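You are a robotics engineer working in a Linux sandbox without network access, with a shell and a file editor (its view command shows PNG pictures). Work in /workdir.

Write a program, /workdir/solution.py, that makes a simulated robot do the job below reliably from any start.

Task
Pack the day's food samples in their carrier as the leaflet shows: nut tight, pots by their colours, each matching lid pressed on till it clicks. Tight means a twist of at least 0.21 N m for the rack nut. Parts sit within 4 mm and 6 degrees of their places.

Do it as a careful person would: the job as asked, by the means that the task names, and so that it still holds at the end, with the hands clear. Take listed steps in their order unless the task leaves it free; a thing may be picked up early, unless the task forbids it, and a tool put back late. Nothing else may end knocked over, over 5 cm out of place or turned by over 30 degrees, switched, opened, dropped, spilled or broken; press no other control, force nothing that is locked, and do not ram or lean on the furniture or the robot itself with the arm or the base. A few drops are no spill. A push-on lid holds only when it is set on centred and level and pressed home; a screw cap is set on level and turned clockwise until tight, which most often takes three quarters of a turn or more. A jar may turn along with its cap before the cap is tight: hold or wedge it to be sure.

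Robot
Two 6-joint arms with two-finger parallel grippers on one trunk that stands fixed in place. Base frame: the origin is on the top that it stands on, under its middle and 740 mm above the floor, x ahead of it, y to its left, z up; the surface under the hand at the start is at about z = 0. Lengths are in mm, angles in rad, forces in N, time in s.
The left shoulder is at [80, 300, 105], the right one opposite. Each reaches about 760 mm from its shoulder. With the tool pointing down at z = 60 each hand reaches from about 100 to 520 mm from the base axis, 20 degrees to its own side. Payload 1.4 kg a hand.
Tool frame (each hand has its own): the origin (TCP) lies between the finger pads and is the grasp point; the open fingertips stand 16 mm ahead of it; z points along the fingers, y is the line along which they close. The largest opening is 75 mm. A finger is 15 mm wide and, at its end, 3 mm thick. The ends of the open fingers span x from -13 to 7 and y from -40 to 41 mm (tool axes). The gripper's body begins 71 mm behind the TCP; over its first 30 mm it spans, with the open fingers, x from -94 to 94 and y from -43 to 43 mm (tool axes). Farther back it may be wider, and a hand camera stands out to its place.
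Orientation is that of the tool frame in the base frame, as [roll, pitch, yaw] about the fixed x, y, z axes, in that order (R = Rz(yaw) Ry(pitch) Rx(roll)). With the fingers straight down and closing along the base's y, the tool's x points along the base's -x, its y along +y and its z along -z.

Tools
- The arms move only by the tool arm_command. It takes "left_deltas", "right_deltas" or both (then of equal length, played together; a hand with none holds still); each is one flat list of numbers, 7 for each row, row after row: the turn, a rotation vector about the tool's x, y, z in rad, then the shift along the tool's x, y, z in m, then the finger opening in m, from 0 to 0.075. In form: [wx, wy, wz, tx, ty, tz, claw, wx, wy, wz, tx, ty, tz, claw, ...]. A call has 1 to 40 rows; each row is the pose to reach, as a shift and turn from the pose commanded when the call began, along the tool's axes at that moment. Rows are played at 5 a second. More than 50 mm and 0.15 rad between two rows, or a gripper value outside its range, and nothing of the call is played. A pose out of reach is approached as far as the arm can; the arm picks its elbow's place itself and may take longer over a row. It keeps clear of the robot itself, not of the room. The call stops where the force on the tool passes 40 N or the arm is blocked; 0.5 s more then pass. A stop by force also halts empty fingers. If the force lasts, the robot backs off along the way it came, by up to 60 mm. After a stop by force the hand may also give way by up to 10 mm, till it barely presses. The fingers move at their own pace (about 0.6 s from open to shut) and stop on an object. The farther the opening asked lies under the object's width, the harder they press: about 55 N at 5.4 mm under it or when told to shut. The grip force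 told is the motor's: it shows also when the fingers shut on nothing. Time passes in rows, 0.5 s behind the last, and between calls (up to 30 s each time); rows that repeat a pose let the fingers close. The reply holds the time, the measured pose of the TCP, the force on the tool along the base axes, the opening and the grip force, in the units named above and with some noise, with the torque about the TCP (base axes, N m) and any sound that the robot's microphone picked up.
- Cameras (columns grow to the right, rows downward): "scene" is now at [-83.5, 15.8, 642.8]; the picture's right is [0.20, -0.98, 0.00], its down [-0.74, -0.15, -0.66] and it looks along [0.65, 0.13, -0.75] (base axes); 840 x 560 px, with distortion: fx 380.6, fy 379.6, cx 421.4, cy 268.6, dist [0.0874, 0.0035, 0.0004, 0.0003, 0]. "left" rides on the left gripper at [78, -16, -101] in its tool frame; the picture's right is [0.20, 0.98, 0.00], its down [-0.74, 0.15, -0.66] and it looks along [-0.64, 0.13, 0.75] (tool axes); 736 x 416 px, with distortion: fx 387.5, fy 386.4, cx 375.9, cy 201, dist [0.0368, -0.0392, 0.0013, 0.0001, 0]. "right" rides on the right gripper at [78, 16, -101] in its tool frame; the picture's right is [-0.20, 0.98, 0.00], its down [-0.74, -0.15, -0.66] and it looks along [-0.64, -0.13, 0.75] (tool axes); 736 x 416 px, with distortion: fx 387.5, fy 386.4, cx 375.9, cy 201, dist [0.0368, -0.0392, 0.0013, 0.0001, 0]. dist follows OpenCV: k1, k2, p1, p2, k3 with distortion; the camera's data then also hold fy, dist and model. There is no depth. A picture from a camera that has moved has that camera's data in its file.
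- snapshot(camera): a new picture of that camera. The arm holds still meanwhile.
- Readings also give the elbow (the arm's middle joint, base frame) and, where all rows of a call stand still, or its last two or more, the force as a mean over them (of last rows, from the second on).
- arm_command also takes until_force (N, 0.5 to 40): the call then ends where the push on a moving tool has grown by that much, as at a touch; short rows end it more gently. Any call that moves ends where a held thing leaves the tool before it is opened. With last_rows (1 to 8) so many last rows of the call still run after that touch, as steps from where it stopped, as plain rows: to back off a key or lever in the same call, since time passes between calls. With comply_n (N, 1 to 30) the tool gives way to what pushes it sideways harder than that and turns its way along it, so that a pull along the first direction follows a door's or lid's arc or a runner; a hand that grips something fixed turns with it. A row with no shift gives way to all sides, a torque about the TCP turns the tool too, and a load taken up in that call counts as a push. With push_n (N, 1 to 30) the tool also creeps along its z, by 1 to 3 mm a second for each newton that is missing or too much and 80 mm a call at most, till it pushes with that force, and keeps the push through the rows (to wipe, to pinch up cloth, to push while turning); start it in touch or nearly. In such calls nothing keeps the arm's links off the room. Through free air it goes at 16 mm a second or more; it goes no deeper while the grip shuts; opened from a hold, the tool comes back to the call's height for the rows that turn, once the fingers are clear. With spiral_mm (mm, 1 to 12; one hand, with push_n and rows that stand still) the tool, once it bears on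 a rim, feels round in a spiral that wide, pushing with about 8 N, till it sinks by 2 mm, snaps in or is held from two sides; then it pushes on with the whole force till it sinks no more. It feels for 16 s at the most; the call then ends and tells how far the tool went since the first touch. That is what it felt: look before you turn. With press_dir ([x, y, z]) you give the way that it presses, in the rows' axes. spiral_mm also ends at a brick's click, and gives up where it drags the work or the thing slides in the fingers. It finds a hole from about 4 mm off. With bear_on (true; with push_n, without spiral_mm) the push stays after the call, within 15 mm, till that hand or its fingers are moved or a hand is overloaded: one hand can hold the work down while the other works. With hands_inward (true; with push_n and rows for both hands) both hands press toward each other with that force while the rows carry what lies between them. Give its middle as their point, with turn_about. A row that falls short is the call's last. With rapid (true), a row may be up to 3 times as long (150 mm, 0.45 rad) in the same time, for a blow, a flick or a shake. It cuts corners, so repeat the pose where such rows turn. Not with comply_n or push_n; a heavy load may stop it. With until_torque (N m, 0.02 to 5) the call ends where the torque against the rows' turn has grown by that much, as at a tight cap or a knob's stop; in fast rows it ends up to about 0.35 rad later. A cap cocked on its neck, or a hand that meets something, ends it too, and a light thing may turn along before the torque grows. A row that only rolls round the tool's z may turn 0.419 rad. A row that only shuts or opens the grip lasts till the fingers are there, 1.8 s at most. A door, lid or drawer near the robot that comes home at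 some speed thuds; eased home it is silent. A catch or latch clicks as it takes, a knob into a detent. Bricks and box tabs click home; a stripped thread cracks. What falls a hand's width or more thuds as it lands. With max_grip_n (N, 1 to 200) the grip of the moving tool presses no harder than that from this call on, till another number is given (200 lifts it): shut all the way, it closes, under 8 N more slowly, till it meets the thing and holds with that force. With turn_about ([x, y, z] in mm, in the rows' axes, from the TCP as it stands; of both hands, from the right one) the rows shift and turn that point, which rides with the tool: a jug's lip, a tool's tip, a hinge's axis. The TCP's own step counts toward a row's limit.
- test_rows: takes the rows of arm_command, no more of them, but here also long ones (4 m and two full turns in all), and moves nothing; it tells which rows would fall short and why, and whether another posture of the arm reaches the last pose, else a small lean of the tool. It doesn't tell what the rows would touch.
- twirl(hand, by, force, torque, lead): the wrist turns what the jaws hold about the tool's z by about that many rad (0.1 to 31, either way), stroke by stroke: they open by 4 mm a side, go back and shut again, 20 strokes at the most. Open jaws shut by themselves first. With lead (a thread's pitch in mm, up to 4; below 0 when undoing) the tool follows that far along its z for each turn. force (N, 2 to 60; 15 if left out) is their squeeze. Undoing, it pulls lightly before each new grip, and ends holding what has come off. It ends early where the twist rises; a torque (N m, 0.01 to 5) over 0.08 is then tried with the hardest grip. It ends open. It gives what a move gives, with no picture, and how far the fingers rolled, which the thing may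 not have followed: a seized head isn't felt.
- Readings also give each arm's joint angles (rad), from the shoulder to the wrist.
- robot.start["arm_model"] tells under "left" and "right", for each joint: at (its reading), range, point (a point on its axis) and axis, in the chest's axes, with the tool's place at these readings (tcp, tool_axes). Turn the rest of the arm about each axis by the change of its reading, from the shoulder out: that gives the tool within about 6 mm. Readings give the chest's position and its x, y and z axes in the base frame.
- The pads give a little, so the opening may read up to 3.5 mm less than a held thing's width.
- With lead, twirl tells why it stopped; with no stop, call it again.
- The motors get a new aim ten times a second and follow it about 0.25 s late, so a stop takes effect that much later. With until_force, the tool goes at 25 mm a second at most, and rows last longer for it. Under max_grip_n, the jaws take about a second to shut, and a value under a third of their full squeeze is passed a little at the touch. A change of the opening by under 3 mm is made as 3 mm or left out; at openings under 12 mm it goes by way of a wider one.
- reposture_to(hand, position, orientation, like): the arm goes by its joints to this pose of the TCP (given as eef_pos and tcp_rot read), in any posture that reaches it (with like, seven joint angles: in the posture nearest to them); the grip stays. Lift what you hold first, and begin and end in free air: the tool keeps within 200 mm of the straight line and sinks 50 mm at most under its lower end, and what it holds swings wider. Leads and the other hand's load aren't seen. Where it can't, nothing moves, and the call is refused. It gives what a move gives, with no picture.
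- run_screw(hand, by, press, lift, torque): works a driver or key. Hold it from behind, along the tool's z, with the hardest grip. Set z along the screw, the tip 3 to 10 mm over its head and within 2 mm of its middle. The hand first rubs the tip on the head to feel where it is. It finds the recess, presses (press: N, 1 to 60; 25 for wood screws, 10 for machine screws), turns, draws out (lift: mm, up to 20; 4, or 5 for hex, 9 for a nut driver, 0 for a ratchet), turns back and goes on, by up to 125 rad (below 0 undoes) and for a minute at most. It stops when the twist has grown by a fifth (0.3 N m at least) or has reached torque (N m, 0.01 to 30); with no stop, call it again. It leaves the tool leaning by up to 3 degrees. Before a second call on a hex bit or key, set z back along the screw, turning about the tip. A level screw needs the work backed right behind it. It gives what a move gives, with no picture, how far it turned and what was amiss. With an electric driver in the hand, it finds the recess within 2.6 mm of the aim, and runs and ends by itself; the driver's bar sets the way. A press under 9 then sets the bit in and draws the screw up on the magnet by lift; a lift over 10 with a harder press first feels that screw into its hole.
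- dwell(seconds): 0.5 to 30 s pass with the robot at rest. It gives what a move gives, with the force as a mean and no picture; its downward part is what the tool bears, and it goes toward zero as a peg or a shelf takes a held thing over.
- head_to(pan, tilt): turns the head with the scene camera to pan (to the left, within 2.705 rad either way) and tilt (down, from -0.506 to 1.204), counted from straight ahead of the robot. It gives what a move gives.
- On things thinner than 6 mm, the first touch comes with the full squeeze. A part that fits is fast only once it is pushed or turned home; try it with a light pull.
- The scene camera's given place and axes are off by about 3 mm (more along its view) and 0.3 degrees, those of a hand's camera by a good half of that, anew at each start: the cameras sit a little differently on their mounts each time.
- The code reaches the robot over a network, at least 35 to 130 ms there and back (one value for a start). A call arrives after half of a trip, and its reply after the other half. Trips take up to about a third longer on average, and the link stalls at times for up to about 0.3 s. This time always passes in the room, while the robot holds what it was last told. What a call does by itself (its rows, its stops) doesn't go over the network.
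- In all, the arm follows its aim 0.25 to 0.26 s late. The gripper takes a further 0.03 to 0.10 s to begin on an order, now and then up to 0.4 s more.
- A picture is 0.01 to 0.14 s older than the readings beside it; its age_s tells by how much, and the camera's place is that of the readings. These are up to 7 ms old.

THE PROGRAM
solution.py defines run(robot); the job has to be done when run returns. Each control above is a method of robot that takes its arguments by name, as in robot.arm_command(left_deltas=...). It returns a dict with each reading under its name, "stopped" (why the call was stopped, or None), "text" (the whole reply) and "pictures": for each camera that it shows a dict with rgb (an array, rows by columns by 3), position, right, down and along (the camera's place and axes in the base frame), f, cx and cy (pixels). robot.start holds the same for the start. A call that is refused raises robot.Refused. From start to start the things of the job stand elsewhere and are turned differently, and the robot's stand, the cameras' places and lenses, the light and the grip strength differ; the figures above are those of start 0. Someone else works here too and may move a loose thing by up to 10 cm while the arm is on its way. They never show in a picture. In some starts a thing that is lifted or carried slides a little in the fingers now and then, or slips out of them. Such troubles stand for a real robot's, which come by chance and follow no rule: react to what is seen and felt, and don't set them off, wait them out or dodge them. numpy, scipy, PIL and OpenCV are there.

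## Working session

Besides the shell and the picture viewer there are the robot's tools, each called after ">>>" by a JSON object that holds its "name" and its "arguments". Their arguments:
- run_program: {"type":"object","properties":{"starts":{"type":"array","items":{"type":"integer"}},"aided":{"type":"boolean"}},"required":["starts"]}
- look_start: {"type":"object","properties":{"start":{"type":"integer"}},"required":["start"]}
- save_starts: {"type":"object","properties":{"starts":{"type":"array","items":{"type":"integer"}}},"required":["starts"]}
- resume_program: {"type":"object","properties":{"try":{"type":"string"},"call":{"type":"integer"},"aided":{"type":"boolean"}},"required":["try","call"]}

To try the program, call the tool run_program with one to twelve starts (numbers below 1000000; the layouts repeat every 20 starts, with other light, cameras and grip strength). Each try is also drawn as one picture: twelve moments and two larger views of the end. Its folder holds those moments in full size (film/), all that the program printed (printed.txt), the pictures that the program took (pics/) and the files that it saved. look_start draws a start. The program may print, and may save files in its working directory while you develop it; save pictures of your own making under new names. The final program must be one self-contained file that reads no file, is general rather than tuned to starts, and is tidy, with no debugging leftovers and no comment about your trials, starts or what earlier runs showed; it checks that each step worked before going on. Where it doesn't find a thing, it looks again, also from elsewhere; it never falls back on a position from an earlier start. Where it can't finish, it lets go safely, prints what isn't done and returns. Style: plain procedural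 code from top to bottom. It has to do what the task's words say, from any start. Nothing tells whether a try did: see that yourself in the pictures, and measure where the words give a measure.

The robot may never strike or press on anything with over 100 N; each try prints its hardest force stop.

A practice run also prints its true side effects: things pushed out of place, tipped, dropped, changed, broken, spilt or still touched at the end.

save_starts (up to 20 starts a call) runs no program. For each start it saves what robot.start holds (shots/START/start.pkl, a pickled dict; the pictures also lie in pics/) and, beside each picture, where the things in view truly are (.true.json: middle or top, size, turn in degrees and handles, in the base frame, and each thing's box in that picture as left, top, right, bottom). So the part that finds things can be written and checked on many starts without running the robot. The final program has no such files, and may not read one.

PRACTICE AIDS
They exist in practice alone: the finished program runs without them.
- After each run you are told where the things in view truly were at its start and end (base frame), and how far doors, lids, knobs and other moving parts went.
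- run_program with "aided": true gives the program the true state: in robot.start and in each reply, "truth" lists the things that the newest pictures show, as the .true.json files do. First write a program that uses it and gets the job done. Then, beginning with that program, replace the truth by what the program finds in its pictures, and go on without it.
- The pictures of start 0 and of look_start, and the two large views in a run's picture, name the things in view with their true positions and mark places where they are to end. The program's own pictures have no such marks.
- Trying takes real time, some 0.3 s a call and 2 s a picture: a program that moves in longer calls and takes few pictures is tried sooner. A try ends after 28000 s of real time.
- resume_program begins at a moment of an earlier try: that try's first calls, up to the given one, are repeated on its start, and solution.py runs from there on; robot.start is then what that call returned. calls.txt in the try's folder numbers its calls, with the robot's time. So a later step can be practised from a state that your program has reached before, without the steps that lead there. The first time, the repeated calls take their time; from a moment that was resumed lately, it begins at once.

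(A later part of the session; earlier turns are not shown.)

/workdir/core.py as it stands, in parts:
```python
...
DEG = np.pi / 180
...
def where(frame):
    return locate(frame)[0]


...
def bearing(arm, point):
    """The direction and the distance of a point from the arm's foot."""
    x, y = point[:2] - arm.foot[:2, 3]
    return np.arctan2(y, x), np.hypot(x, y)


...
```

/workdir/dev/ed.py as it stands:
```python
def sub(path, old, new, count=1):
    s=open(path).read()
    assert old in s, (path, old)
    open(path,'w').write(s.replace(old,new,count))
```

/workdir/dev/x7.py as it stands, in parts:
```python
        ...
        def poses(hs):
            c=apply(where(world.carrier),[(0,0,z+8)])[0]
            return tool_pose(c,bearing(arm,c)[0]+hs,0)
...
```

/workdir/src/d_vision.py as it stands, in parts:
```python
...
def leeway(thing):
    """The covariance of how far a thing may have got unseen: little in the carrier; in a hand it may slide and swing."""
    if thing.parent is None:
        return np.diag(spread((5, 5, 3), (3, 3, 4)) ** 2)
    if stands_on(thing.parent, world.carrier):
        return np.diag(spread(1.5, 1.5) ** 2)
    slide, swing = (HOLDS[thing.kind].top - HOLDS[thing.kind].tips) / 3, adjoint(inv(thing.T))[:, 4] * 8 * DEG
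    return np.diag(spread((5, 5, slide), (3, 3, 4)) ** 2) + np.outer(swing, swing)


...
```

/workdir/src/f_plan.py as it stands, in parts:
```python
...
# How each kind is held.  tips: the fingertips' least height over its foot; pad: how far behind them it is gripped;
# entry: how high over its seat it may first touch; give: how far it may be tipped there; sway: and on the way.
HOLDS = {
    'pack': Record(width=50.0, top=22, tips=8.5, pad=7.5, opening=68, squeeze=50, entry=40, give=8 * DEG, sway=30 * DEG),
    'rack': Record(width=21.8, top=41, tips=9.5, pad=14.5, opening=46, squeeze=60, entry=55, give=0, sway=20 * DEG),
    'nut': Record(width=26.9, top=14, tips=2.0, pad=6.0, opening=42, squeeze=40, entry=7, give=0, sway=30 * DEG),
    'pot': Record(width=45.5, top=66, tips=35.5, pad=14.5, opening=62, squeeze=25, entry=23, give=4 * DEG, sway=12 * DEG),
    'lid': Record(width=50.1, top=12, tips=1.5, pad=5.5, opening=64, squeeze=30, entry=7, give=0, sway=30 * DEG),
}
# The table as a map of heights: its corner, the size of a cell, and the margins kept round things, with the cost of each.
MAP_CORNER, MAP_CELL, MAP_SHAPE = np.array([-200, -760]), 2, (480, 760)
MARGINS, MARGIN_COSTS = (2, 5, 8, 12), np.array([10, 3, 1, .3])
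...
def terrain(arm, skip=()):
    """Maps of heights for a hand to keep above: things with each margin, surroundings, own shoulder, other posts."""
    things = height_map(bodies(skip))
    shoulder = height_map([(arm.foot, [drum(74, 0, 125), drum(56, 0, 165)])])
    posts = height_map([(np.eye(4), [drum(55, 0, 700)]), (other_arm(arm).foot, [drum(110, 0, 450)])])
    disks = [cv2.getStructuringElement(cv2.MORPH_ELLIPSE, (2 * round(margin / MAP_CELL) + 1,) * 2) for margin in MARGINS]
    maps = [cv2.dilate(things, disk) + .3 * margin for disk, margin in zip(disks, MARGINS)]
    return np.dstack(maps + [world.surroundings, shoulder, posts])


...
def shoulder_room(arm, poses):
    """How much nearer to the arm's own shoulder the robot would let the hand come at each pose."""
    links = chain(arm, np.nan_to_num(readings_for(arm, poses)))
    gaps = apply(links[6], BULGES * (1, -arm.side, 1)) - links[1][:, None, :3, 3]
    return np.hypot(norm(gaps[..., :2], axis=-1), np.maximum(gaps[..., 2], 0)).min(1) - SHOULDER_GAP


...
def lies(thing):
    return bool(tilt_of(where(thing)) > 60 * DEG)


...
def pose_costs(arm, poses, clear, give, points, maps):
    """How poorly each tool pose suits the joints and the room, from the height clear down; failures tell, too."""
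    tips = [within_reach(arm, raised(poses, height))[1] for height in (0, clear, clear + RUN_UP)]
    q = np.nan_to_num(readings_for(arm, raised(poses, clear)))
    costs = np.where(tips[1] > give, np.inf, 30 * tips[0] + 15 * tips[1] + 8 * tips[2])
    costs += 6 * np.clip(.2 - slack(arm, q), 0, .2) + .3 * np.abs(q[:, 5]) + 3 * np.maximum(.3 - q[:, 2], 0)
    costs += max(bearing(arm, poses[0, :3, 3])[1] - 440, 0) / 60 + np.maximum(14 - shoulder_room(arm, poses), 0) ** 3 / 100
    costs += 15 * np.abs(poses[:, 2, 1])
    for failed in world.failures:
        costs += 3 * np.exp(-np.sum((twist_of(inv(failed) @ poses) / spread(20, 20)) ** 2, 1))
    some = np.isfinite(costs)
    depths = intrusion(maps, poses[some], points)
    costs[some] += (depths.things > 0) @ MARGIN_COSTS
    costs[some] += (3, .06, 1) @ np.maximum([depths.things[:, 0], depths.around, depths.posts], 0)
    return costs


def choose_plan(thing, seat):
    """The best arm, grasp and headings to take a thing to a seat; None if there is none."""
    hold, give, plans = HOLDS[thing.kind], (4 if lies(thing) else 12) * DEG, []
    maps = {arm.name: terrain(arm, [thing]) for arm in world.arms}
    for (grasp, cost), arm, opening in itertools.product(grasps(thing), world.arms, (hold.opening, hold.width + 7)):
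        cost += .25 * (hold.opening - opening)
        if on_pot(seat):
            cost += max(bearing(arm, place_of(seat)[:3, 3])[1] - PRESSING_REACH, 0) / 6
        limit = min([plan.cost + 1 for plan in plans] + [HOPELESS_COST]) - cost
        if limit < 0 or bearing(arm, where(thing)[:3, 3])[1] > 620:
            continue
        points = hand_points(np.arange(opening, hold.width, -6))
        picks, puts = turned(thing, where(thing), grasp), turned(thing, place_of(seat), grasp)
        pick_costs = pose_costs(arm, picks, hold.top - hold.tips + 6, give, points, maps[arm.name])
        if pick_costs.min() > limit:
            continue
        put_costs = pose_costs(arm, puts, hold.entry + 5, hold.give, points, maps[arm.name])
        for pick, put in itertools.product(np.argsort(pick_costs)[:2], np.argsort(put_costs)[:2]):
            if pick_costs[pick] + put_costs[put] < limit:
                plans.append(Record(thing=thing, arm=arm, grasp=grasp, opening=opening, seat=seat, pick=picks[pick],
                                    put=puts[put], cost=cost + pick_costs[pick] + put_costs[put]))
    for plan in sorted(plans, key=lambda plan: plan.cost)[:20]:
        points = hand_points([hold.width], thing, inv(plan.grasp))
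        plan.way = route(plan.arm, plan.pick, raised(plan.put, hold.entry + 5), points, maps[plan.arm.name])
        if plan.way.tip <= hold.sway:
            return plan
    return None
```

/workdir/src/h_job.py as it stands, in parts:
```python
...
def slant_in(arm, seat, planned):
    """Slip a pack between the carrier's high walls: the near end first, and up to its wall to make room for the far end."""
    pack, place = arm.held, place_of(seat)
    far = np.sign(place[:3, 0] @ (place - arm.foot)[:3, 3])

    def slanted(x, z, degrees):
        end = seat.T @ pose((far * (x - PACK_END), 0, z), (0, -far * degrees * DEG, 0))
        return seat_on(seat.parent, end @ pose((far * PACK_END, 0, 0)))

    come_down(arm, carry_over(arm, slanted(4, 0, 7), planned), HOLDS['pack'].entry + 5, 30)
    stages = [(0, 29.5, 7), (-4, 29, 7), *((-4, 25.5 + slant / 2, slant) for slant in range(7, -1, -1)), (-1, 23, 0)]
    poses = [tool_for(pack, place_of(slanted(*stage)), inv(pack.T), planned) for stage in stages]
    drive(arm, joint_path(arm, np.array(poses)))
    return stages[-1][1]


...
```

```bash
cd /workdir && python3 - <<'E'
import sys; sys.path.insert(0,'dev')
from ed import sub
sub('src/d_vision.py','''    """The covariance of how far a thing may have got unseen: little in the carrier; in a hand it may slide and swing."""''','''    """The covariance of how far a thing may have got unseen: little in the carrier; in a hand it may slide and sway."""''')
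sub('src/f_plan.py','''    'pack': Record(width=50.0, top=22, tips=8.5, pad=7.5, opening=68, squeeze=50, entry=40, give=8 * DEG, sway=30 * DEG),
    'rack': Record(width=21.8, top=41, tips=9.5, pad=14.5, opening=46, squeeze=60, entry=55, give=0, sway=20 * DEG),
    'nut': Record(width=26.9, top=14, tips=2.0, pad=6.0, opening=42, squeeze=40, entry=7, give=0, sway=30 * DEG),
    'pot': Record(width=45.5, top=66, tips=35.5, pad=14.5, opening=62, squeeze=25, entry=23, give=4 * DEG, sway=12 * DEG),
    'lid': Record(width=50.1, top=12, tips=1.5, pad=5.5, opening=64, squeeze=30, entry=7, give=0, sway=30 * DEG),
}
# The table as a map of heights: its corner, the size of a cell, and the margins kept round things, with the cost of each.
''','''    'pack': Record(width=50.0, top=22, tips=8.5, pad=7.5, opening=68, squeeze=50, entry=40, give=8, sway=30),
    'rack': Record(width=21.8, top=41, tips=9.5, pad=14.5, opening=46, squeeze=60, entry=55, give=0, sway=20),
    'nut': Record(width=26.9, top=14, tips=2.0, pad=6.0, opening=42, squeeze=40, entry=7, give=0, sway=30),
    'pot': Record(width=45.5, top=66, tips=35.5, pad=14.5, opening=62, squeeze=25, entry=23, give=4, sway=12),
    'lid': Record(width=50.1, top=12, tips=1.5, pad=5.5, opening=64, squeeze=30, entry=7, give=0, sway=30),
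}
# The table as a map of heights: its corner, the size of a cell, the margins kept round things and what each costs.
''')
sub('src/f_plan.py','''# entry: how high over its seat it may first touch; give: how far it may be tipped there; sway: and on the way.''','''# entry: how high over its seat it may first touch; give: by how many degrees it may be tipped there; sway: on the way.''')
sub('src/f_plan.py','''    disks = [cv2.getStructuringElement(cv2.MORPH_ELLIPSE, (2 * round(margin / MAP_CELL) + 1,) * 2) for margin in MARGINS]
''','''    sizes = [2 * round(margin / MAP_CELL) + 1 for margin in MARGINS]
    disks = [cv2.getStructuringElement(cv2.MORPH_ELLIPSE, (size, size)) for size in sizes]
''')
sub('src/f_plan.py','''    costs += max(bearing(arm, poses[0, :3, 3])[1] - 440, 0) / 60 + np.maximum(14 - shoulder_room(arm, poses), 0) ** 3 / 100
    costs += 15 * np.abs(poses[:, 2, 1])
''','''    costs += max(bearing(arm, poses[0, :3, 3])[1] - 440, 0) / 60 + 15 * np.abs(poses[:, 2, 1])
    costs += np.maximum(14 - shoulder_room(arm, poses), 0) ** 3 / 100
''')
sub('src/f_plan.py','''    costs = np.where(tips[1] > give, np.inf,''','''    costs = np.where(tips[1] > give * DEG, np.inf,''')
sub('src/f_plan.py','''HOLDS[thing.kind], (4 if lies(thing) else 12) * DEG, []''','''HOLDS[thing.kind], 4 if lies(thing) else 12, []''')
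sub('src/f_plan.py','''plan.way.tip <= hold.sway:''','''plan.way.tip <= hold.sway * DEG:''')
sub('src/h_job.py','''    """Slip a pack between the carrier's high walls: the near end first, and up to its wall to make room for the far end."""''','''    """Slip a pack between the carrier's high walls: the near end first, up to its wall to make room for the far end."""''')
E
grep -n "\.give\|\.sway" src/*.py dev/*.py | cut -c1-160; dev/build.sh; awk 'length>120{print FILENAME": "FNR": "length}' src/*.py; python3 dev/t34.py 2>&1 | tail -5; echo "dict(pot=.45)" > dev/n.txt; dev/mk.sh dev/x14.py
```

```text
src/f_plan.py:223:        put_costs = pose_costs(arm, puts, hold.entry + 5, hold.give, points, maps[arm.name])
src/f_plan.py:231:        if plan.way.tip <= hold.sway * DEG:
dev/t9.py:9:        a=pose_costs(arm,picks,hold.top-hold.tips+6,12*DEG,points,maps);b=pose_costs(arm,puts,hold.entry+5,hold.give,points,maps)
034_start100 298 scene True mid [ 6.  1. -4.] dir 160 tilt 87 ['0.88/0.9', '0.60/1.0', '0.57/0.9', '0.49/1.0'] 1.6s
034_start100 307 right True mid [3. 4. 0.] dir 162 tilt 84 ['0.96/1.0', '0.58/0.9', '0.56/0.9', '0.27/0.8'] 1.1s
034_start100 309 right True mid [2. 1. 2.] dir 162 tilt 83 ['0.86/0.9', '0.80/0.9', '0.51/0.9', '0.42/1.0'] 1.1s
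034_start100 311 right True mid [3. 3. 1.] dir 162 tilt 84 ['0.99/1.0', '0.97/1.0', '0.67/0.8', '0.37/0.8'] 1.1s
034_start100 317 right True mid [2. 4. 0.] dir 163 tilt 84 ['0.90/0.9', '0.85/0.9', '0.64/0.9', '0.52/1.0'] 1.0s
```

```bash
cd /workdir && python3 dev/t34.py 2>&1 | awk '{print $4}' | sort | uniq -c; awk 'length>120{print FILENAME": "FNR": "length}' src/*.py
```

```text
     25 True
```

>>> {"name": "run_program", "arguments": {"starts": [40,41,42,43,44,45,46,47,48,49,50,51], "aided": true}}

```text
start 40: the program ran to its end; ended at 1870 s after 664 calls; force stops 0; side effects: none; picture: runs/041_start40/film.png
truly, at the start (base frame, mm): sample carrier middle [282.0, 60.0, 53.0], turned -82.0 degrees; cold pack middle [253.0, 309.0, 15.0], turned -92.0 degrees; cold pack middle [325.0, 306.0, 15.0], turned -92.0 degrees; pot rack middle [441.0, 311.0, 33.0], turned 85.0 degrees; lentil sample pot middle [381.0, -260.0, 37.0], turned -92.0 degrees; omelette sample pot middle [254.0, -176.0, 37.0], turned -92.0 degrees; salad sample pot middle [384.0, -180.0, 37.0], turned -92.0 degrees; custard sample pot middle [251.0, -256.0, 37.0], turned -92.0 degrees; rack nut middle [237.0, -108.0, 11.0], turned -100.0 degrees; red pot lid middle [320.0, -138.0, 10.0], turned -92.0 degrees; blue pot lid middle [455.0, -133.0, 10.0], turned -92.0 degrees; green pot lid middle [451.0, -263.0, 10.0], turned -92.0 degrees; yellow pot lid middle [317.0, -223.0, 10.0], turned -92.0 degrees; cold pack tray middle [365.0, 305.0, 6.0], turned -92.0 degrees; sample pot tray middle [358.0, -189.0, 5.0], turned -92.0 degrees; red napkin middle [323.0, -445.0, 25.0], its own corners [[270.0, -353.0, 6.0], [270.0, -498.0, 7.0], [350.0, -537.0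, 49.0], [384.0, -357.0, 6.0]], 35% lying open
truly, at the end (base frame, mm): sample carrier middle [282.0, 61.0, 53.0], turned -82.0 degrees; cold pack middle [243.0, 55.0, 21.0], turned -82.0 degrees; cold pack middle [322.0, 66.0, 21.0], turned 98.0 degrees; pot rack middle [283.0, 60.0, 71.0], turned 98.0 degrees; lentil sample pot middle [315.0, 111.0, 65.0], turned 58.0 degrees; omelette sample pot middle [330.0, 19.0, 65.0], turned 140.0 degrees; salad sample pot middle [236.0, 99.0, 65.0], turned 23.0 degrees; custard sample pot middle [251.0, 10.0, 65.0], turned -54.0 degrees; rack nut middle [282.0, 61.0, 98.0], turned 148.0 degrees; red pot lid middle [315.0, 111.0, 97.0], turned -58.0 degrees; blue pot lid middle [330.0, 19.0, 97.0], turned -40.0 degrees; green pot lid middle [236.0, 99.0, 97.0], turned 42.0 degrees; yellow pot lid middle [251.0, 10.0, 97.0], turned -45.0 degrees; red napkin middle [323.0, -445.0, 25.0], its own corners [[270.0, -353.0, 6.0], [270.0, -498.0, 7.0], [350.0, -537.0, 49.0], [384.0, -357.0, 6.0]], 35% lying open; cane basket middle [295.0, -428.0, 20.0], turned -90.0 degrees; teal t-shirt middle [457.0, 559.0, 48.0], its own corners (two of the hem, then the upper outer ends) [[466.0, 465.0, 8.0], [439.0, 569.0, 6.0], [586.0, 478.0, 16.0], [398.0, 490.0, 5.0]], the middle of its top edge [490.0, 669.0, 9.0], 12% lying open

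start 41: the program ran to its end; ended at 1207 s after 465 calls; force stops 0; side effects: none; picture: runs/041_start41/film.png
truly, at the start (base frame, mm): sample carrier middle [279.0, 32.0, 53.0], turned -84.0 degrees; cold pack middle [171.0, 272.0, 15.0], turned -90.0 degrees; cold pack middle [243.0, 272.0, 15.0], turned -90.0 degrees; pot rack middle [353.0, 271.0, 33.0], turned -90.0 degrees; lentil sample pot middle [333.0, -289.0, 37.0], turned -88.0 degrees; omelette sample pot middle [200.0, -215.0, 37.0], turned -88.0 degrees; salad sample pot middle [330.0, -209.0, 37.0], turned -88.0 degrees; custard sample pot middle [203.0, -295.0, 37.0], turned -88.0 degrees; rack nut middle [212.0, -159.0, 11.0], turned 38.0 degrees; red pot lid middle [291.0, -143.0, 10.0], turned 170.0 degrees; blue pot lid middle [397.0, -156.0, 10.0], turned -88.0 degrees; green pot lid middle [420.0, -254.0, 10.0], turned 82.0 degrees; yellow pot lid middle [267.0, -257.0, 10.0], turned -88.0 degrees; cold pack tray middle [283.0, 271.0, 6.0], turned -90.0 degrees; sample pot tray middle [305.0, -220.0, 5.0], turned -88.0 degrees; teal t-shirt middle [407.0, 509.0, 48.0], its own corners (two of the hem, then the upper outer ends) [[416.0, 415.0, 8.0], [389.0, 519.0, 6.0], [536.0, 428.0, 16.0], [348.0, 440.0, 5.0]], the middle of its top edge [440.0, 619.0, 9.0], 12% lying open
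truly, at the end (base frame, mm): sample carrier middle [279.0, 32.0, 53.0], turned -84.0 degrees; cold pack middle [239.0, 26.0, 21.0], turned -84.0 degrees; cold pack middle [318.0, 35.0, 21.0], turned 96.0 degrees; pot rack middle [278.0, 31.0, 71.0], turned -84.0 degrees; lentil sample pot middle [313.0, 80.0, 65.0], turned -51.0 degrees; omelette sample pot middle [324.0, -9.0, 65.0], turned -166.0 degrees; salad sample pot middle [235.0, 72.0, 65.0], turned -4.0 degrees; custard sample pot middle [245.0, -18.0, 65.0], turned -9.0 degrees; rack nut middle [279.0, 32.0, 98.0], turned 15.0 degrees; red pot lid middle [313.0, 80.0, 97.0], turned 105.0 degrees; blue pot lid middle [324.0, -9.0, 97.0], turned -70.0 degrees; green pot lid middle [235.0, 72.0, 97.0], turned 114.0 degrees; yellow pot lid middle [245.0, -18.0, 97.0], turned -44.0 degrees; red napkin middle [273.0, -495.0, 25.0], its own corners [[220.0, -403.0, 6.0], [220.0, -548.0, 7.0], [300.0, -587.0, 49.0], [334.0, -407.0, 6.0]], 35% lying open; cane basket middle [245.0, -478.0, 20.0], turned -90.0 degrees; teal t-shirt middle [407.0, 509.0, 48.0], its own corners (two of the hem, then the upper outer ends) [[416.0, 415.0, 8.0], [389.0, 519.0, 6.0], [536.0, 428.0, 16.0], [348.0, 440.0, 5.0]], the middle of its top edge [440.0, 619.0, 9.0], 12% lying open

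start 42: the program ran to its end; ended at 1243 s after 488 calls; force stops 0; side effects: none; picture: runs/041_start42/film.png
truly, at the start (base frame, mm): sample carrier middle [363.0, 102.0, 53.0], turned -3.0 degrees; cold pack middle [246.0, 349.0, 15.0], turned -83.0 degrees; cold pack middle [318.0, 357.0, 15.0], turned -83.0 degrees; pot rack middle [427.0, 370.0, 33.0], turned -83.0 degrees; lentil sample pot middle [375.0, -205.0, 37.0], turned -91.0 degrees; omelette sample pot middle [246.0, -122.0, 37.0], turned -91.0 degrees; salad sample pot middle [376.0, -125.0, 37.0], turned -91.0 degrees; custard sample pot middle [245.0, -201.0, 37.0], turned -91.0 degrees; rack nut middle [248.0, -57.0, 11.0], turned -91.0 degrees; red pot lid middle [312.0, -83.0, 10.0], turned -91.0 degrees; blue pot lid middle [470.0, -59.0, 10.0], turned -128.0 degrees; green pot lid middle [444.0, -206.0, 10.0], turned -91.0 degrees; yellow pot lid middle [310.0, -168.0, 10.0], turned -91.0 degrees; cold pack tray middle [358.0, 362.0, 6.0], turned -83.0 degrees; red napkin middle [323.0, -395.0, 25.0], its own corners [[270.0, -303.0, 6.0], [270.0, -448.0, 7.0], [350.0, -487.0, 49.0], [384.0, -307.0, 6.0]], 35% lying open; cane basket middle [295.0, -378.0, 20.0], turned -90.0 degrees
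truly, at the end (base frame, mm): sample carrier middle [363.0, 102.0, 53.0], turned -3.0 degrees; cold pack middle [366.0, 142.0, 21.0], turned -3.0 degrees; pot rack middle [363.0, 102.0, 71.0], turned 176.0 degrees; lentil sample pot middle [320.0, 145.0, 65.0], turned -10.0 degrees; omelette sample pot middle [411.0, 138.0, 65.0], turned -19.0 degrees; salad sample pot middle [315.0, 64.0, 65.0], turned -79.0 degrees; custard sample pot middle [407.0, 59.0, 65.0], turned 118.0 degrees; rack nut middle [363.0, 102.0, 98.0], turned -74.0 degrees; red pot lid middle [320.0, 145.0, 97.0], turned 15.0 degrees; blue pot lid middle [411.0, 138.0, 97.0], turned -168.0 degrees; green pot lid middle [315.0, 64.0, 97.0], turned 10.0 degrees; yellow pot lid middle [407.0, 59.0, 97.0], turned -72.0 degrees; red napkin middle [323.0, -395.0, 25.0], its own corners [[270.0, -303.0, 6.0], [270.0, -448.0, 7.0], [350.0, -487.0, 49.0], [384.0, -307.0, 6.0]], 35% lying open; cane basket middle [295.0, -378.0, 20.0], turned -90.0 degrees; cold pack tray middle [358.0, 362.0, 6.0], turned -83.0 degrees; teal t-shirt middle [457.0, 609.0, 48.0], its own corners (two of the hem, then the upper outer ends) [[466.0, 515.0, 8.0], [439.0, 619.0, 6.0], [586.0, 528.0, 16.0], [398.0, 540.0, 5.0]], the middle of its top edge [490.0, 719.0, 9.0], 12% lying open

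start 43: the program ran to its end; ended at 1219 s after 465 calls; force stops 0; side effects: none; picture: runs/041_start43/film.png
truly, at the start (base frame, mm): sample carrier middle [235.0, 13.0, 53.0], turned 0.0 degrees; cold pack middle [203.0, 260.0, 15.0], turned -94.0 degrees; cold pack middle [275.0, 255.0, 15.0], turned -94.0 degrees; pot rack middle [385.0, 247.0, 33.0], turned -94.0 degrees; lentil sample pot middle [331.0, -302.0, 37.0], turned -96.0 degrees; omelette sample pot middle [211.0, -208.0, 37.0], turned -96.0 degrees; salad sample pot middle [340.0, -223.0, 37.0], turned -96.0 degrees; custard sample pot middle [202.0, -288.0, 37.0], turned -96.0 degrees; rack nut middle [218.0, -144.0, 11.0], turned -96.0 degrees; red pot lid middle [280.0, -176.0, 10.0], turned -96.0 degrees; blue pot lid middle [415.0, -181.0, 10.0], turned -96.0 degrees; green pot lid middle [420.0, -251.0, 10.0], turned 79.0 degrees; yellow pot lid middle [270.0, -260.0, 10.0], turned -96.0 degrees; cold pack tray middle [315.0, 252.0, 6.0], turned -94.0 degrees; sample pot tray middle [314.0, -230.0, 5.0], turned -96.0 degrees; teal t-shirt middle [407.0, 509.0, 48.0], its own corners (two of the hem, then the upper outer ends) [[416.0, 415.0, 8.0], [389.0, 519.0, 6.0], [536.0, 428.0, 16.0], [348.0, 440.0, 5.0]], the middle of its top edge [440.0, 619.0, 9.0], 12% lying open
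truly, at the end (base frame, mm): sample carrier middle [235.0, 13.0, 53.0], turned 0.0 degrees; cold pack middle [233.0, 53.0, 21.0], turned 0.0 degrees; cold pack middle [234.0, -27.0, 21.0], turned 0.0 degrees; pot rack middle [234.0, 13.0, 71.0], turned 180.0 degrees; lentil sample pot middle [189.0, 52.0, 65.0], turned -24.0 degrees; omelette sample pot middle [281.0, 52.0, 65.0], turned -60.0 degrees; salad sample pot middle [189.0, -27.0, 65.0], turned 71.0 degrees; custard sample pot middle [281.0, -28.0, 65.0], turned -104.0 degrees; rack nut middle [235.0, 13.0, 98.0], turned -116.0 degrees; red pot lid middle [189.0, 52.0, 97.0], turned -47.0 degrees; blue pot lid middle [281.0, 52.0, 97.0], turned -142.0 degrees; green pot lid middle [189.0, -27.0, 97.0], turned -156.0 degrees; yellow pot lid middle [281.0, -28.0, 97.0], turned -13.0 degrees; red napkin middle [273.0, -495.0, 25.0], its own corners [[220.0, -403.0, 6.0], [220.0, -548.0, 7.0], [300.0, -587.0, 49.0], [334.0, -407.0, 6.0]], 35% lying open; cane basket middle [245.0, -478.0, 20.0], turned -90.0 degrees; teal t-shirt middle [407.0, 509.0, 48.0], its own corners (two of the hem, then the upper outer ends) [[416.0, 415.0, 8.0], [389.0, 519.0, 6.0], [536.0, 428.0, 16.0], [348.0, 440.0, 5.0]], the middle of its top edge [440.0, 619.0, 9.0], 12% lying open

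start 44: the program ran to its end; ended at 1390 s after 535 calls; force stops 0; side effects: none; picture: runs/041_start44/film.png
truly, at the start (base frame, mm): sample carrier middle [324.0, 18.0, 53.0], turned 82.0 degrees; cold pack middle [253.0, 260.0, 15.0], turned -89.0 degrees; cold pack middle [325.0, 261.0, 15.0], turned -89.0 degrees; pot rack middle [435.0, 263.0, 33.0], turned -89.0 degrees; lentil sample pot middle [386.0, -304.0, 37.0], turned -87.0 degrees; omelette sample pot middle [252.0, -231.0, 37.0], turned -87.0 degrees; salad sample pot middle [382.0, -224.0, 37.0], turned -87.0 degrees; custard sample pot middle [256.0, -311.0, 37.0], turned -87.0 degrees; rack nut middle [230.0, -149.0, 11.0], turned -115.0 degrees; red pot lid middle [315.0, -188.0, 10.0], turned -87.0 degrees; blue pot lid middle [449.0, -171.0, 10.0], turned -87.0 degrees; green pot lid middle [462.0, -250.0, 10.0], turned -24.0 degrees; yellow pot lid middle [319.0, -273.0, 10.0], turned -87.0 degrees; cold pack tray middle [365.0, 262.0, 6.0], turned -89.0 degrees; sample pot tray middle [357.0, -236.0, 5.0], turned -87.0 degrees; teal t-shirt middle [457.0, 509.0, 48.0], its own corners (two of the hem, then the upper outer ends) [[466.0, 415.0, 8.0], [439.0, 519.0, 6.0], [586.0, 428.0, 16.0], [398.0, 440.0, 5.0]], the middle of its top edge [490.0, 619.0, 9.0], 12% lying open
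truly, at the end (base frame, mm): sample carrier middle [324.0, 18.0, 53.0], turned 82.0 degrees; cold pack middle [285.0, 22.0, 21.0], turned -98.0 degrees; cold pack middle [363.0, 12.0, 21.0], turned -98.0 degrees; pot rack middle [324.0, 17.0, 71.0], turned -98.0 degrees; lentil sample pot middle [277.0, -22.0, 65.0], turned 110.0 degrees; omelette sample pot middle [290.0, 69.0, 65.0], turned -28.0 degrees; salad sample pot middle [358.0, -33.0, 65.0], turned 38.0 degrees; custard sample pot middle [368.0, 57.0, 65.0], turned -37.0 degrees; rack nut middle [324.0, 18.0, 98.0], turned 171.0 degrees; red pot lid middle [277.0, -22.0, 97.0], turned -29.0 degrees; blue pot lid middle [290.0, 69.0, 97.0], turned 13.0 degrees; green pot lid middle [358.0, -33.0, 97.0], turned 46.0 degrees; yellow pot lid middle [368.0, 57.0, 97.0], turned -29.0 degrees; cane basket middle [295.0, -478.0, 20.0], turned -90.0 degrees; red napkin middle [323.0, -495.0, 25.0], its own corners [[270.0, -403.0, 6.0], [270.0, -548.0, 7.0], [350.0, -587.0, 49.0], [384.0, -407.0, 6.0]], 35% lying open; teal t-shirt middle [457.0, 509.0, 48.0], its own corners (two of the hem, then the upper outer ends) [[466.0, 415.0, 8.0], [439.0, 519.0, 6.0], [586.0, 428.0, 16.0], [398.0, 440.0, 5.0]], the middle of its top edge [490.0, 619.0, 9.0], 12% lying open

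start 45: the program ran to its end; ended at 1179 s after 458 calls; force stops 0; side effects: none; picture: runs/041_start45/film.png
truly, at the start (base frame, mm): sample carrier middle [258.0, 10.0, 53.0], turned -96.0 degrees; cold pack middle [186.0, 266.0, 15.0], turned -94.0 degrees; cold pack middle [258.0, 261.0, 15.0], turned -94.0 degrees; pot rack middle [367.0, 254.0, 33.0], turned -94.0 degrees; lentil sample pot middle [340.0, -300.0, 37.0], turned -90.0 degrees; omelette sample pot middle [210.0, -220.0, 37.0], turned -90.0 degrees; salad sample pot middle [340.0, -220.0, 37.0], turned -90.0 degrees; custard sample pot middle [210.0, -300.0, 37.0], turned -90.0 degrees; rack nut middle [210.0, -155.0, 11.0], turned -90.0 degrees; red pot lid middle [275.0, -180.0, 10.0], turned -90.0 degrees; blue pot lid middle [410.0, -170.0, 10.0], turned -90.0 degrees; green pot lid middle [410.0, -300.0, 10.0], turned -90.0 degrees; yellow pot lid middle [275.0, -265.0, 10.0], turned -90.0 degrees; cold pack tray middle [298.0, 259.0, 6.0], turned -94.0 degrees; sample pot tray middle [315.0, -230.0, 5.0], turned -90.0 degrees; teal t-shirt middle [407.0, 509.0, 48.0], its own corners (two of the hem, then the upper outer ends) [[416.0, 415.0, 8.0], [389.0, 519.0, 6.0], [536.0, 428.0, 16.0], [348.0, 440.0, 5.0]], the middle of its top edge [440.0, 619.0, 9.0], 12% lying open
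truly, at the end (base frame, mm): sample carrier middle [258.0, 10.0, 53.0], turned -96.0 degrees; cold pack middle [218.0, 12.0, 21.0], turned -96.0 degrees; cold pack middle [297.0, 5.0, 21.0], turned -96.0 degrees; pot rack middle [258.0, 9.0, 71.0], turned -95.0 degrees; lentil sample pot middle [302.0, 50.0, 65.0], turned -51.0 degrees; omelette sample pot middle [292.0, -41.0, 65.0], turned -120.0 degrees; salad sample pot middle [224.0, 59.0, 65.0], turned -24.0 degrees; custard sample pot middle [214.0, -32.0, 65.0], turned -20.0 degrees; rack nut middle [258.0, 10.0, 98.0], turned -135.0 degrees; red pot lid middle [302.0, 50.0, 97.0], turned -111.0 degrees; blue pot lid middle [292.0, -41.0, 97.0], turned -70.0 degrees; green pot lid middle [224.0, 59.0, 97.0], turned 66.0 degrees; yellow pot lid middle [214.0, -32.0, 97.0], turned -44.0 degrees; red napkin middle [273.0, -495.0, 25.0], its own corners [[220.0, -403.0, 6.0], [220.0, -548.0, 7.0], [300.0, -587.0, 49.0], [334.0, -407.0, 6.0]], 35% lying open; cane basket middle [245.0, -478.0, 20.0], turned -90.0 degrees; teal t-shirt middle [407.0, 509.0, 48.0], its own corners (two of the hem, then the upper outer ends) [[416.0, 415.0, 8.0], [389.0, 519.0, 6.0], [536.0, 428.0, 16.0], [348.0, 440.0, 5.0]], the middle of its top edge [440.0, 619.0, 9.0], 12% lying open

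start 46: the program ran to its end; ended at 1374 s after 525 calls; force stops 0; side effects: none; picture: runs/041_start46/film.png
truly, at the start (base frame, mm): sample carrier middle [298.0, 24.0, 53.0], turned 170.0 degrees; cold pack middle [203.0, 270.0, 15.0], turned -90.0 degrees; cold pack middle [275.0, 270.0, 15.0], turned -90.0 degrees; pot rack middle [385.0, 270.0, 33.0], turned -90.0 degrees; lentil sample pot middle [340.0, -290.0, 37.0], turned -87.0 degrees; omelette sample pot middle [206.0, -218.0, 37.0], turned -87.0 degrees; salad sample pot middle [336.0, -210.0, 37.0], turned -87.0 degrees; custard sample pot middle [211.0, -297.0, 37.0], turned -87.0 degrees; rack nut middle [203.0, -153.0, 11.0], turned -87.0 degrees; red pot lid middle [269.0, -174.0, 10.0], turned -87.0 degrees; blue pot lid middle [426.0, -187.0, 10.0], turned 83.0 degrees; green pot lid middle [410.0, -286.0, 10.0], turned -87.0 degrees; yellow pot lid middle [274.0, -259.0, 10.0], turned -87.0 degrees; cold pack tray middle [315.0, 270.0, 6.0], turned -90.0 degrees; sample pot tray middle [312.0, -222.0, 5.0], turned -87.0 degrees; teal t-shirt middle [407.0, 509.0, 48.0], its own corners (two of the hem, then the upper outer ends) [[416.0, 415.0, 8.0], [389.0, 519.0, 6.0], [536.0, 428.0, 16.0], [348.0, 440.0, 5.0]], the middle of its top edge [440.0, 619.0, 9.0], 12% lying open
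truly, at the end (base frame, mm): sample carrier middle [298.0, 24.0, 53.0], turned 170.0 degrees; cold pack middle [305.0, 62.0, 21.0], turned -10.0 degrees; cold pack middle [291.0, -17.0, 21.0], turned -10.0 degrees; pot rack middle [297.0, 24.0, 71.0], turned 170.0 degrees; lentil sample pot middle [335.0, -24.0, 65.0], turned -145.0 degrees; omelette sample pot middle [244.0, -8.0, 65.0], turned -166.0 degrees; salad sample pot middle [348.0, 55.0, 65.0], turned -44.0 degrees; custard sample pot middle [259.0, 71.0, 65.0], turned 6.0 degrees; rack nut middle [298.0, 24.0, 98.0], turned -132.0 degrees; red pot lid middle [335.0, -24.0, 97.0], turned -59.0 degrees; blue pot lid middle [244.0, -8.0, 97.0], turned 145.0 degrees; green pot lid middle [348.0, 55.0, 97.0], turned 40.0 degrees; yellow pot lid middle [259.0, 71.0, 97.0], turned -27.0 degrees; red napkin middle [273.0, -495.0, 25.0], its own corners [[220.0, -403.0, 6.0], [220.0, -548.0, 7.0], [300.0, -587.0, 49.0], [334.0, -407.0, 6.0]], 35% lying open; cane basket middle [245.0, -478.0, 20.0], turned -90.0 degrees; teal t-shirt middle [407.0, 509.0, 48.0], its own corners (two of the hem, then the upper outer ends) [[416.0, 415.0, 8.0], [389.0, 519.0, 6.0], [536.0, 428.0, 16.0], [348.0, 440.0, 5.0]], the middle of its top edge [440.0, 619.0, 9.0], 12% lying open

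start 47: the program ran to its end; ended at 2038 s after 616 calls; force stops 0; side effects: none; picture: runs/041_start47/film.png
truly, at the start (base frame, mm): sample carrier middle [338.0, -22.0, 53.0], turned -10.0 degrees; cold pack middle [229.0, 218.0, 15.0], turned -89.0 degrees; cold pack middle [301.0, 219.0, 15.0], turned -89.0 degrees; pot rack middle [411.0, 220.0, 33.0], turned -89.0 degrees; lentil sample pot middle [374.0, -348.0, 37.0], turned -90.0 degrees; omelette sample pot middle [244.0, -269.0, 37.0], turned -90.0 degrees; salad sample pot middle [374.0, -268.0, 37.0], turned -90.0 degrees; custard sample pot middle [244.0, -349.0, 37.0], turned -90.0 degrees; rack nut middle [252.0, -186.0, 11.0], turned -117.0 degrees; red pot lid middle [309.0, -228.0, 10.0], turned -90.0 degrees; blue pot lid middle [413.0, -199.0, 10.0], turned 173.0 degrees; green pot lid middle [459.0, -339.0, 10.0], turned 127.0 degrees; yellow pot lid middle [309.0, -313.0, 10.0], turned -90.0 degrees; sample pot tray middle [349.0, -278.0, 5.0], turned -90.0 degrees; cold pack tray middle [341.0, 219.0, 6.0], turned -89.0 degrees; teal t-shirt middle [457.0, 459.0, 48.0], its own corners (two of the hem, then the upper outer ends) [[466.0, 365.0, 8.0], [439.0, 469.0, 6.0], [586.0, 378.0, 16.0], [398.0, 390.0, 5.0]], the middle of its top edge [490.0, 569.0, 9.0], 12% lying open
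truly, at the end (base frame, mm): sample carrier middle [337.0, -23.0, 53.0], turned -10.0 degrees; cold pack middle [332.0, -61.0, 21.0], turned 170.0 degrees; pot rack middle [338.0, -23.0, 71.0], turned 170.0 degrees; lentil sample pot middle [300.0, 23.0, 65.0], turned -93.0 degrees; omelette sample pot middle [389.0, 10.0, 65.0], turned -56.0 degrees; salad sample pot middle [456.0, -297.0, 26.0], turned 119.0 degrees; custard sample pot middle [375.0, -76.0, 70.0], turned 135.0 degrees; rack nut middle [337.0, -23.0, 98.0], turned -16.0 degrees; red pot lid middle [309.0, -228.0, 10.0], turned -90.0 degrees; blue pot lid middle [413.0, -199.0, 10.0], turned 173.0 degrees; green pot lid middle [462.0, -345.0, 10.0], turned 127.0 degrees; yellow pot lid middle [311.0, -311.0, 10.0], turned -92.0 degrees; cane basket middle [295.0, -528.0, 20.0], turned -90.0 degrees; red napkin middle [323.0, -545.0, 25.0], its own corners [[270.0, -453.0, 6.0], [270.0, -598.0, 7.0], [350.0, -637.0, 49.0], [384.0, -457.0, 6.0]], 35% lying open; teal t-shirt middle [457.0, 459.0, 48.0], its own corners (two of the hem, then the upper outer ends) [[466.0, 365.0, 8.0], [439.0, 469.0, 6.0], [586.0, 378.0, 16.0], [398.0, 390.0, 5.0]], the middle of its top edge [490.0, 569.0, 9.0], 12% lying open; laundry basket middle [480.0, 467.0, 43.0], turned -90.0 degrees

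start 48: the program ran to its end; ended at 1261 s after 489 calls; force stops 0; side effects: none; picture: runs/041_start48/film.png
truly, at the start (base frame, mm): sample carrier middle [268.0, 24.0, 53.0], turned -102.0 degrees; cold pack middle [203.0, 270.0, 15.0], turned -90.0 degrees; cold pack middle [275.0, 270.0, 15.0], turned -90.0 degrees; pot rack middle [385.0, 270.0, 33.0], turned -90.0 degrees; lentil sample pot middle [340.0, -300.0, 37.0], turned -90.0 degrees; omelette sample pot middle [210.0, -220.0, 37.0], turned -90.0 degrees; salad sample pot middle [340.0, -220.0, 37.0], turned -90.0 degrees; custard sample pot middle [210.0, -300.0, 37.0], turned -90.0 degrees; rack nut middle [210.0, -155.0, 11.0], turned -90.0 degrees; red pot lid middle [275.0, -180.0, 10.0], turned -90.0 degrees; blue pot lid middle [430.0, -184.0, 10.0], turned -179.0 degrees; green pot lid middle [410.0, -300.0, 10.0], turned -90.0 degrees; yellow pot lid middle [275.0, -265.0, 10.0], turned -90.0 degrees; cold pack tray middle [315.0, 270.0, 6.0], turned -90.0 degrees; sample pot tray middle [315.0, -230.0, 5.0], turned -90.0 degrees; teal t-shirt middle [407.0, 509.0, 48.0], its own corners (two of the hem, then the upper outer ends) [[416.0, 415.0, 8.0], [389.0, 519.0, 6.0], [536.0, 428.0, 16.0], [348.0, 440.0, 5.0]], the middle of its top edge [440.0, 619.0, 9.0], 12% lying open
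truly, at the end (base frame, mm): sample carrier middle [267.0, 24.0, 53.0], turned -102.0 degrees; cold pack middle [229.0, 32.0, 21.0], turned -102.0 degrees; cold pack middle [307.0, 17.0, 21.0], turned -102.0 degrees; pot rack middle [267.0, 24.0, 71.0], turned -102.0 degrees; lentil sample pot middle [315.0, 60.0, 65.0], turned -16.0 degrees; omelette sample pot middle [297.0, -29.0, 65.0], turned -135.0 degrees; salad sample pot middle [237.0, 78.0, 65.0], turned 33.0 degrees; custard sample pot middle [219.0, -13.0, 65.0], turned 33.0 degrees; rack nut middle [267.0, 24.0, 98.0], turned -132.0 degrees; red pot lid middle [315.0, 60.0, 97.0], turned -41.0 degrees; blue pot lid middle [297.0, -29.0, 97.0], turned -108.0 degrees; green pot lid middle [237.0, 78.0, 97.0], turned 17.0 degrees; yellow pot lid middle [219.0, -13.0, 97.0], turned 3.0 degrees; red napkin middle [273.0, -495.0, 25.0], its own corners [[220.0, -403.0, 6.0], [220.0, -548.0, 7.0], [300.0, -587.0, 49.0], [334.0, -407.0, 6.0]], 35% lying open; cane basket middle [245.0, -478.0, 20.0], turned -90.0 degrees; teal t-shirt middle [407.0, 509.0, 48.0], its own corners (two of the hem, then the upper outer ends) [[416.0, 415.0, 8.0], [389.0, 519.0, 6.0], [536.0, 428.0, 16.0], [348.0, 440.0, 5.0]], the middle of its top edge [440.0, 619.0, 9.0], 12% lying open

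start 49: the program ran to its end; ended at 1214 s after 465 calls; force stops 0; side effects: none; picture: runs/041_start49/film.png
truly, at the start (base frame, mm): sample carrier middle [276.0, 4.0, 53.0], turned -86.0 degrees; cold pack middle [195.0, 254.0, 15.0], turned -93.0 degrees; cold pack middle [267.0, 251.0, 15.0], turned -93.0 degrees; pot rack middle [377.0, 245.0, 33.0], turned -93.0 degrees; lentil sample pot middle [340.0, -300.0, 37.0], turned -90.0 degrees; omelette sample pot middle [210.0, -220.0, 37.0], turned -90.0 degrees; salad sample pot middle [340.0, -220.0, 37.0], turned -90.0 degrees; custard sample pot middle [210.0, -300.0, 37.0], turned -90.0 degrees; rack nut middle [207.0, -137.0, 11.0], turned -32.0 degrees; red pot lid middle [275.0, -180.0, 10.0], turned -90.0 degrees; blue pot lid middle [424.0, -193.0, 10.0], turned 22.0 degrees; green pot lid middle [410.0, -300.0, 10.0], turned -90.0 degrees; yellow pot lid middle [275.0, -265.0, 10.0], turned -90.0 degrees; cold pack tray middle [307.0, 249.0, 6.0], turned -93.0 degrees; sample pot tray middle [315.0, -230.0, 5.0], turned -90.0 degrees; teal t-shirt middle [407.0, 509.0, 48.0], its own corners (two of the hem, then the upper outer ends) [[416.0, 415.0, 8.0], [389.0, 519.0, 6.0], [536.0, 428.0, 16.0], [348.0, 440.0, 5.0]], the middle of its top edge [440.0, 619.0, 9.0], 12% lying open
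truly, at the end (base frame, mm): sample carrier middle [276.0, 4.0, 53.0], turned -86.0 degrees; cold pack middle [236.0, 0.0, 21.0], turned -86.0 degrees; cold pack middle [317.0, 6.0, 21.0], turned -85.0 degrees; pot rack middle [276.0, 3.0, 71.0], turned -86.0 degrees; lentil sample pot middle [312.0, 52.0, 65.0], turned -35.0 degrees; omelette sample pot middle [319.0, -40.0, 65.0], turned -109.0 degrees; salad sample pot middle [232.0, 46.0, 65.0], turned 138.0 degrees; custard sample pot middle [241.0, -45.0, 65.0], turned -21.0 degrees; rack nut middle [276.0, 4.0, 98.0], turned -32.0 degrees; red pot lid middle [312.0, 52.0, 97.0], turned -61.0 degrees; blue pot lid middle [319.0, -40.0, 97.0], turned 70.0 degrees; green pot lid middle [232.0, 46.0, 97.0], turned -47.0 degrees; yellow pot lid middle [241.0, -45.0, 97.0], turned 23.0 degrees; red napkin middle [273.0, -495.0, 25.0], its own corners [[220.0, -403.0, 6.0], [220.0, -548.0, 7.0], [300.0, -587.0, 49.0], [334.0, -407.0, 6.0]], 35% lying open; cane basket middle [245.0, -478.0, 20.0], turned -90.0 degrees; teal t-shirt middle [407.0, 509.0, 48.0], its own corners (two of the hem, then the upper outer ends) [[416.0, 415.0, 8.0], [389.0, 519.0, 6.0], [536.0, 428.0, 16.0], [348.0, 440.0, 5.0]], the middle of its top edge [440.0, 619.0, 9.0], 12% lying open

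start 50: the program ran to its end; ended at 1143 s after 450 calls; force stops 0; side effects: none; picture: runs/041_start50/film.png
truly, at the start (base frame, mm): sample carrier middle [245.0, 7.0, 53.0], turned -87.0 degrees; cold pack middle [203.0, 270.0, 15.0], turned -90.0 degrees; cold pack middle [275.0, 270.0, 15.0], turned -90.0 degrees; pot rack middle [385.0, 270.0, 33.0], turned -90.0 degrees; lentil sample pot middle [340.0, -300.0, 37.0], turned -90.0 degrees; omelette sample pot middle [210.0, -220.0, 37.0], turned -90.0 degrees; salad sample pot middle [340.0, -220.0, 37.0], turned -90.0 degrees; custard sample pot middle [210.0, -300.0, 37.0], turned -90.0 degrees; rack nut middle [193.0, -154.0, 11.0], turned 8.0 degrees; red pot lid middle [275.0, -180.0, 10.0], turned -90.0 degrees; blue pot lid middle [418.0, -197.0, 10.0], turned 17.0 degrees; green pot lid middle [410.0, -300.0, 10.0], turned -90.0 degrees; yellow pot lid middle [275.0, -265.0, 10.0], turned -90.0 degrees; cold pack tray middle [315.0, 270.0, 6.0], turned -90.0 degrees; sample pot tray middle [315.0, -230.0, 5.0], turned -90.0 degrees; teal t-shirt middle [407.0, 509.0, 48.0], its own corners (two of the hem, then the upper outer ends) [[416.0, 415.0, 8.0], [389.0, 519.0, 6.0], [536.0, 428.0, 16.0], [348.0, 440.0, 5.0]], the middle of its top edge [440.0, 619.0, 9.0], 12% lying open
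truly, at the end (base frame, mm): sample carrier middle [245.0, 7.0, 53.0], turned -87.0 degrees; cold pack middle [206.0, 4.0, 21.0], turned -86.0 degrees; cold pack middle [284.0, 9.0, 21.0], turned -87.0 degrees; pot rack middle [246.0, 7.0, 71.0], turned -87.0 degrees; lentil sample pot middle [283.0, 54.0, 65.0], turned 37.0 degrees; omelette sample pot middle [290.0, -37.0, 65.0], turned -131.0 degrees; salad sample pot middle [203.0, 50.0, 65.0], turned -19.0 degrees; custard sample pot middle [209.0, -41.0, 65.0], turned -72.0 degrees; rack nut middle [245.0, 7.0, 98.0], turned -24.0 degrees; red pot lid middle [283.0, 54.0, 97.0], turned -84.0 degrees; blue pot lid middle [290.0, -37.0, 97.0], turned 34.0 degrees; green pot lid middle [203.0, 50.0, 97.0], turned 116.0 degrees; yellow pot lid middle [209.0, -41.0, 97.0], turned -24.0 degrees; red napkin middle [273.0, -495.0, 25.0], its own corners [[220.0, -403.0, 6.0], [220.0, -548.0, 7.0], [300.0, -587.0, 49.0], [334.0, -407.0, 6.0]], 35% lying open; cane basket middle [245.0, -478.0, 20.0], turned -90.0 degrees; teal t-shirt middle [407.0, 509.0, 48.0], its own corners (two of the hem, then the upper outer ends) [[416.0, 415.0, 8.0], [389.0, 519.0, 6.0], [536.0, 428.0, 16.0], [348.0, 440.0, 5.0]], the middle of its top edge [440.0, 619.0, 9.0], 12% lying open

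start 51: the program ran to its end; ended at 1489 s after 538 calls; force stops 0; side effects: none; picture: runs/041_start51/film.png
truly, at the start (base frame, mm): sample carrier middle [299.0, 122.0, 53.0], turned 89.0 degrees; cold pack middle [248.0, 368.0, 15.0], turned -88.0 degrees; cold pack middle [320.0, 370.0, 15.0], turned -88.0 degrees; pot rack middle [430.0, 374.0, 33.0], turned -88.0 degrees; lentil sample pot middle [375.0, -189.0, 37.0], turned -88.0 degrees; omelette sample pot middle [243.0, -114.0, 37.0], turned -88.0 degrees; salad sample pot middle [373.0, -109.0, 37.0], turned -88.0 degrees; custard sample pot middle [246.0, -194.0, 37.0], turned -88.0 degrees; rack nut middle [229.0, -59.0, 11.0], turned 3.0 degrees; red pot lid middle [306.0, -71.0, 10.0], turned -88.0 degrees; blue pot lid middle [441.0, -56.0, 10.0], turned -88.0 degrees; green pot lid middle [445.0, -186.0, 10.0], turned -88.0 degrees; yellow pot lid middle [309.0, -156.0, 10.0], turned -88.0 degrees; cold pack tray middle [360.0, 372.0, 6.0], turned -88.0 degrees; red napkin middle [323.0, -395.0, 25.0], its own corners [[270.0, -303.0, 6.0], [270.0, -448.0, 7.0], [350.0, -487.0, 49.0], [384.0, -307.0, 6.0]], 35% lying open; cane basket middle [295.0, -378.0, 20.0], turned -90.0 degrees
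truly, at the end (base frame, mm): sample carrier middle [298.0, 122.0, 53.0], turned 89.0 degrees; cold pack middle [259.0, 124.0, 21.0], turned -91.0 degrees; cold pack middle [338.0, 123.0, 21.0], turned -91.0 degrees; pot rack middle [298.0, 123.0, 71.0], turned -91.0 degrees; lentil sample pot middle [257.0, 77.0, 65.0], turned 112.0 degrees; omelette sample pot middle [259.0, 169.0, 65.0], turned 13.0 degrees; salad sample pot middle [338.0, 76.0, 65.0], turned -18.0 degrees; custard sample pot middle [339.0, 167.0, 65.0], turned 4.0 degrees; rack nut middle [298.0, 122.0, 98.0], turned -24.0 degrees; red pot lid middle [257.0, 77.0, 97.0], turned -62.0 degrees; blue pot lid middle [259.0, 169.0, 97.0], turned -27.0 degrees; green pot lid middle [338.0, 76.0, 97.0], turned 43.0 degrees; yellow pot lid middle [339.0, 167.0, 97.0], turned -54.0 degrees; red napkin middle [323.0, -395.0, 25.0], its own corners [[270.0, -303.0, 6.0], [270.0, -448.0, 7.0], [350.0, -487.0, 49.0], [384.0, -307.0, 6.0]], 35% lying open; cane basket middle [295.0, -378.0, 20.0], turned -90.0 degrees; cold pack tray middle [360.0, 372.0, 6.0], turned -88.0 degrees
```

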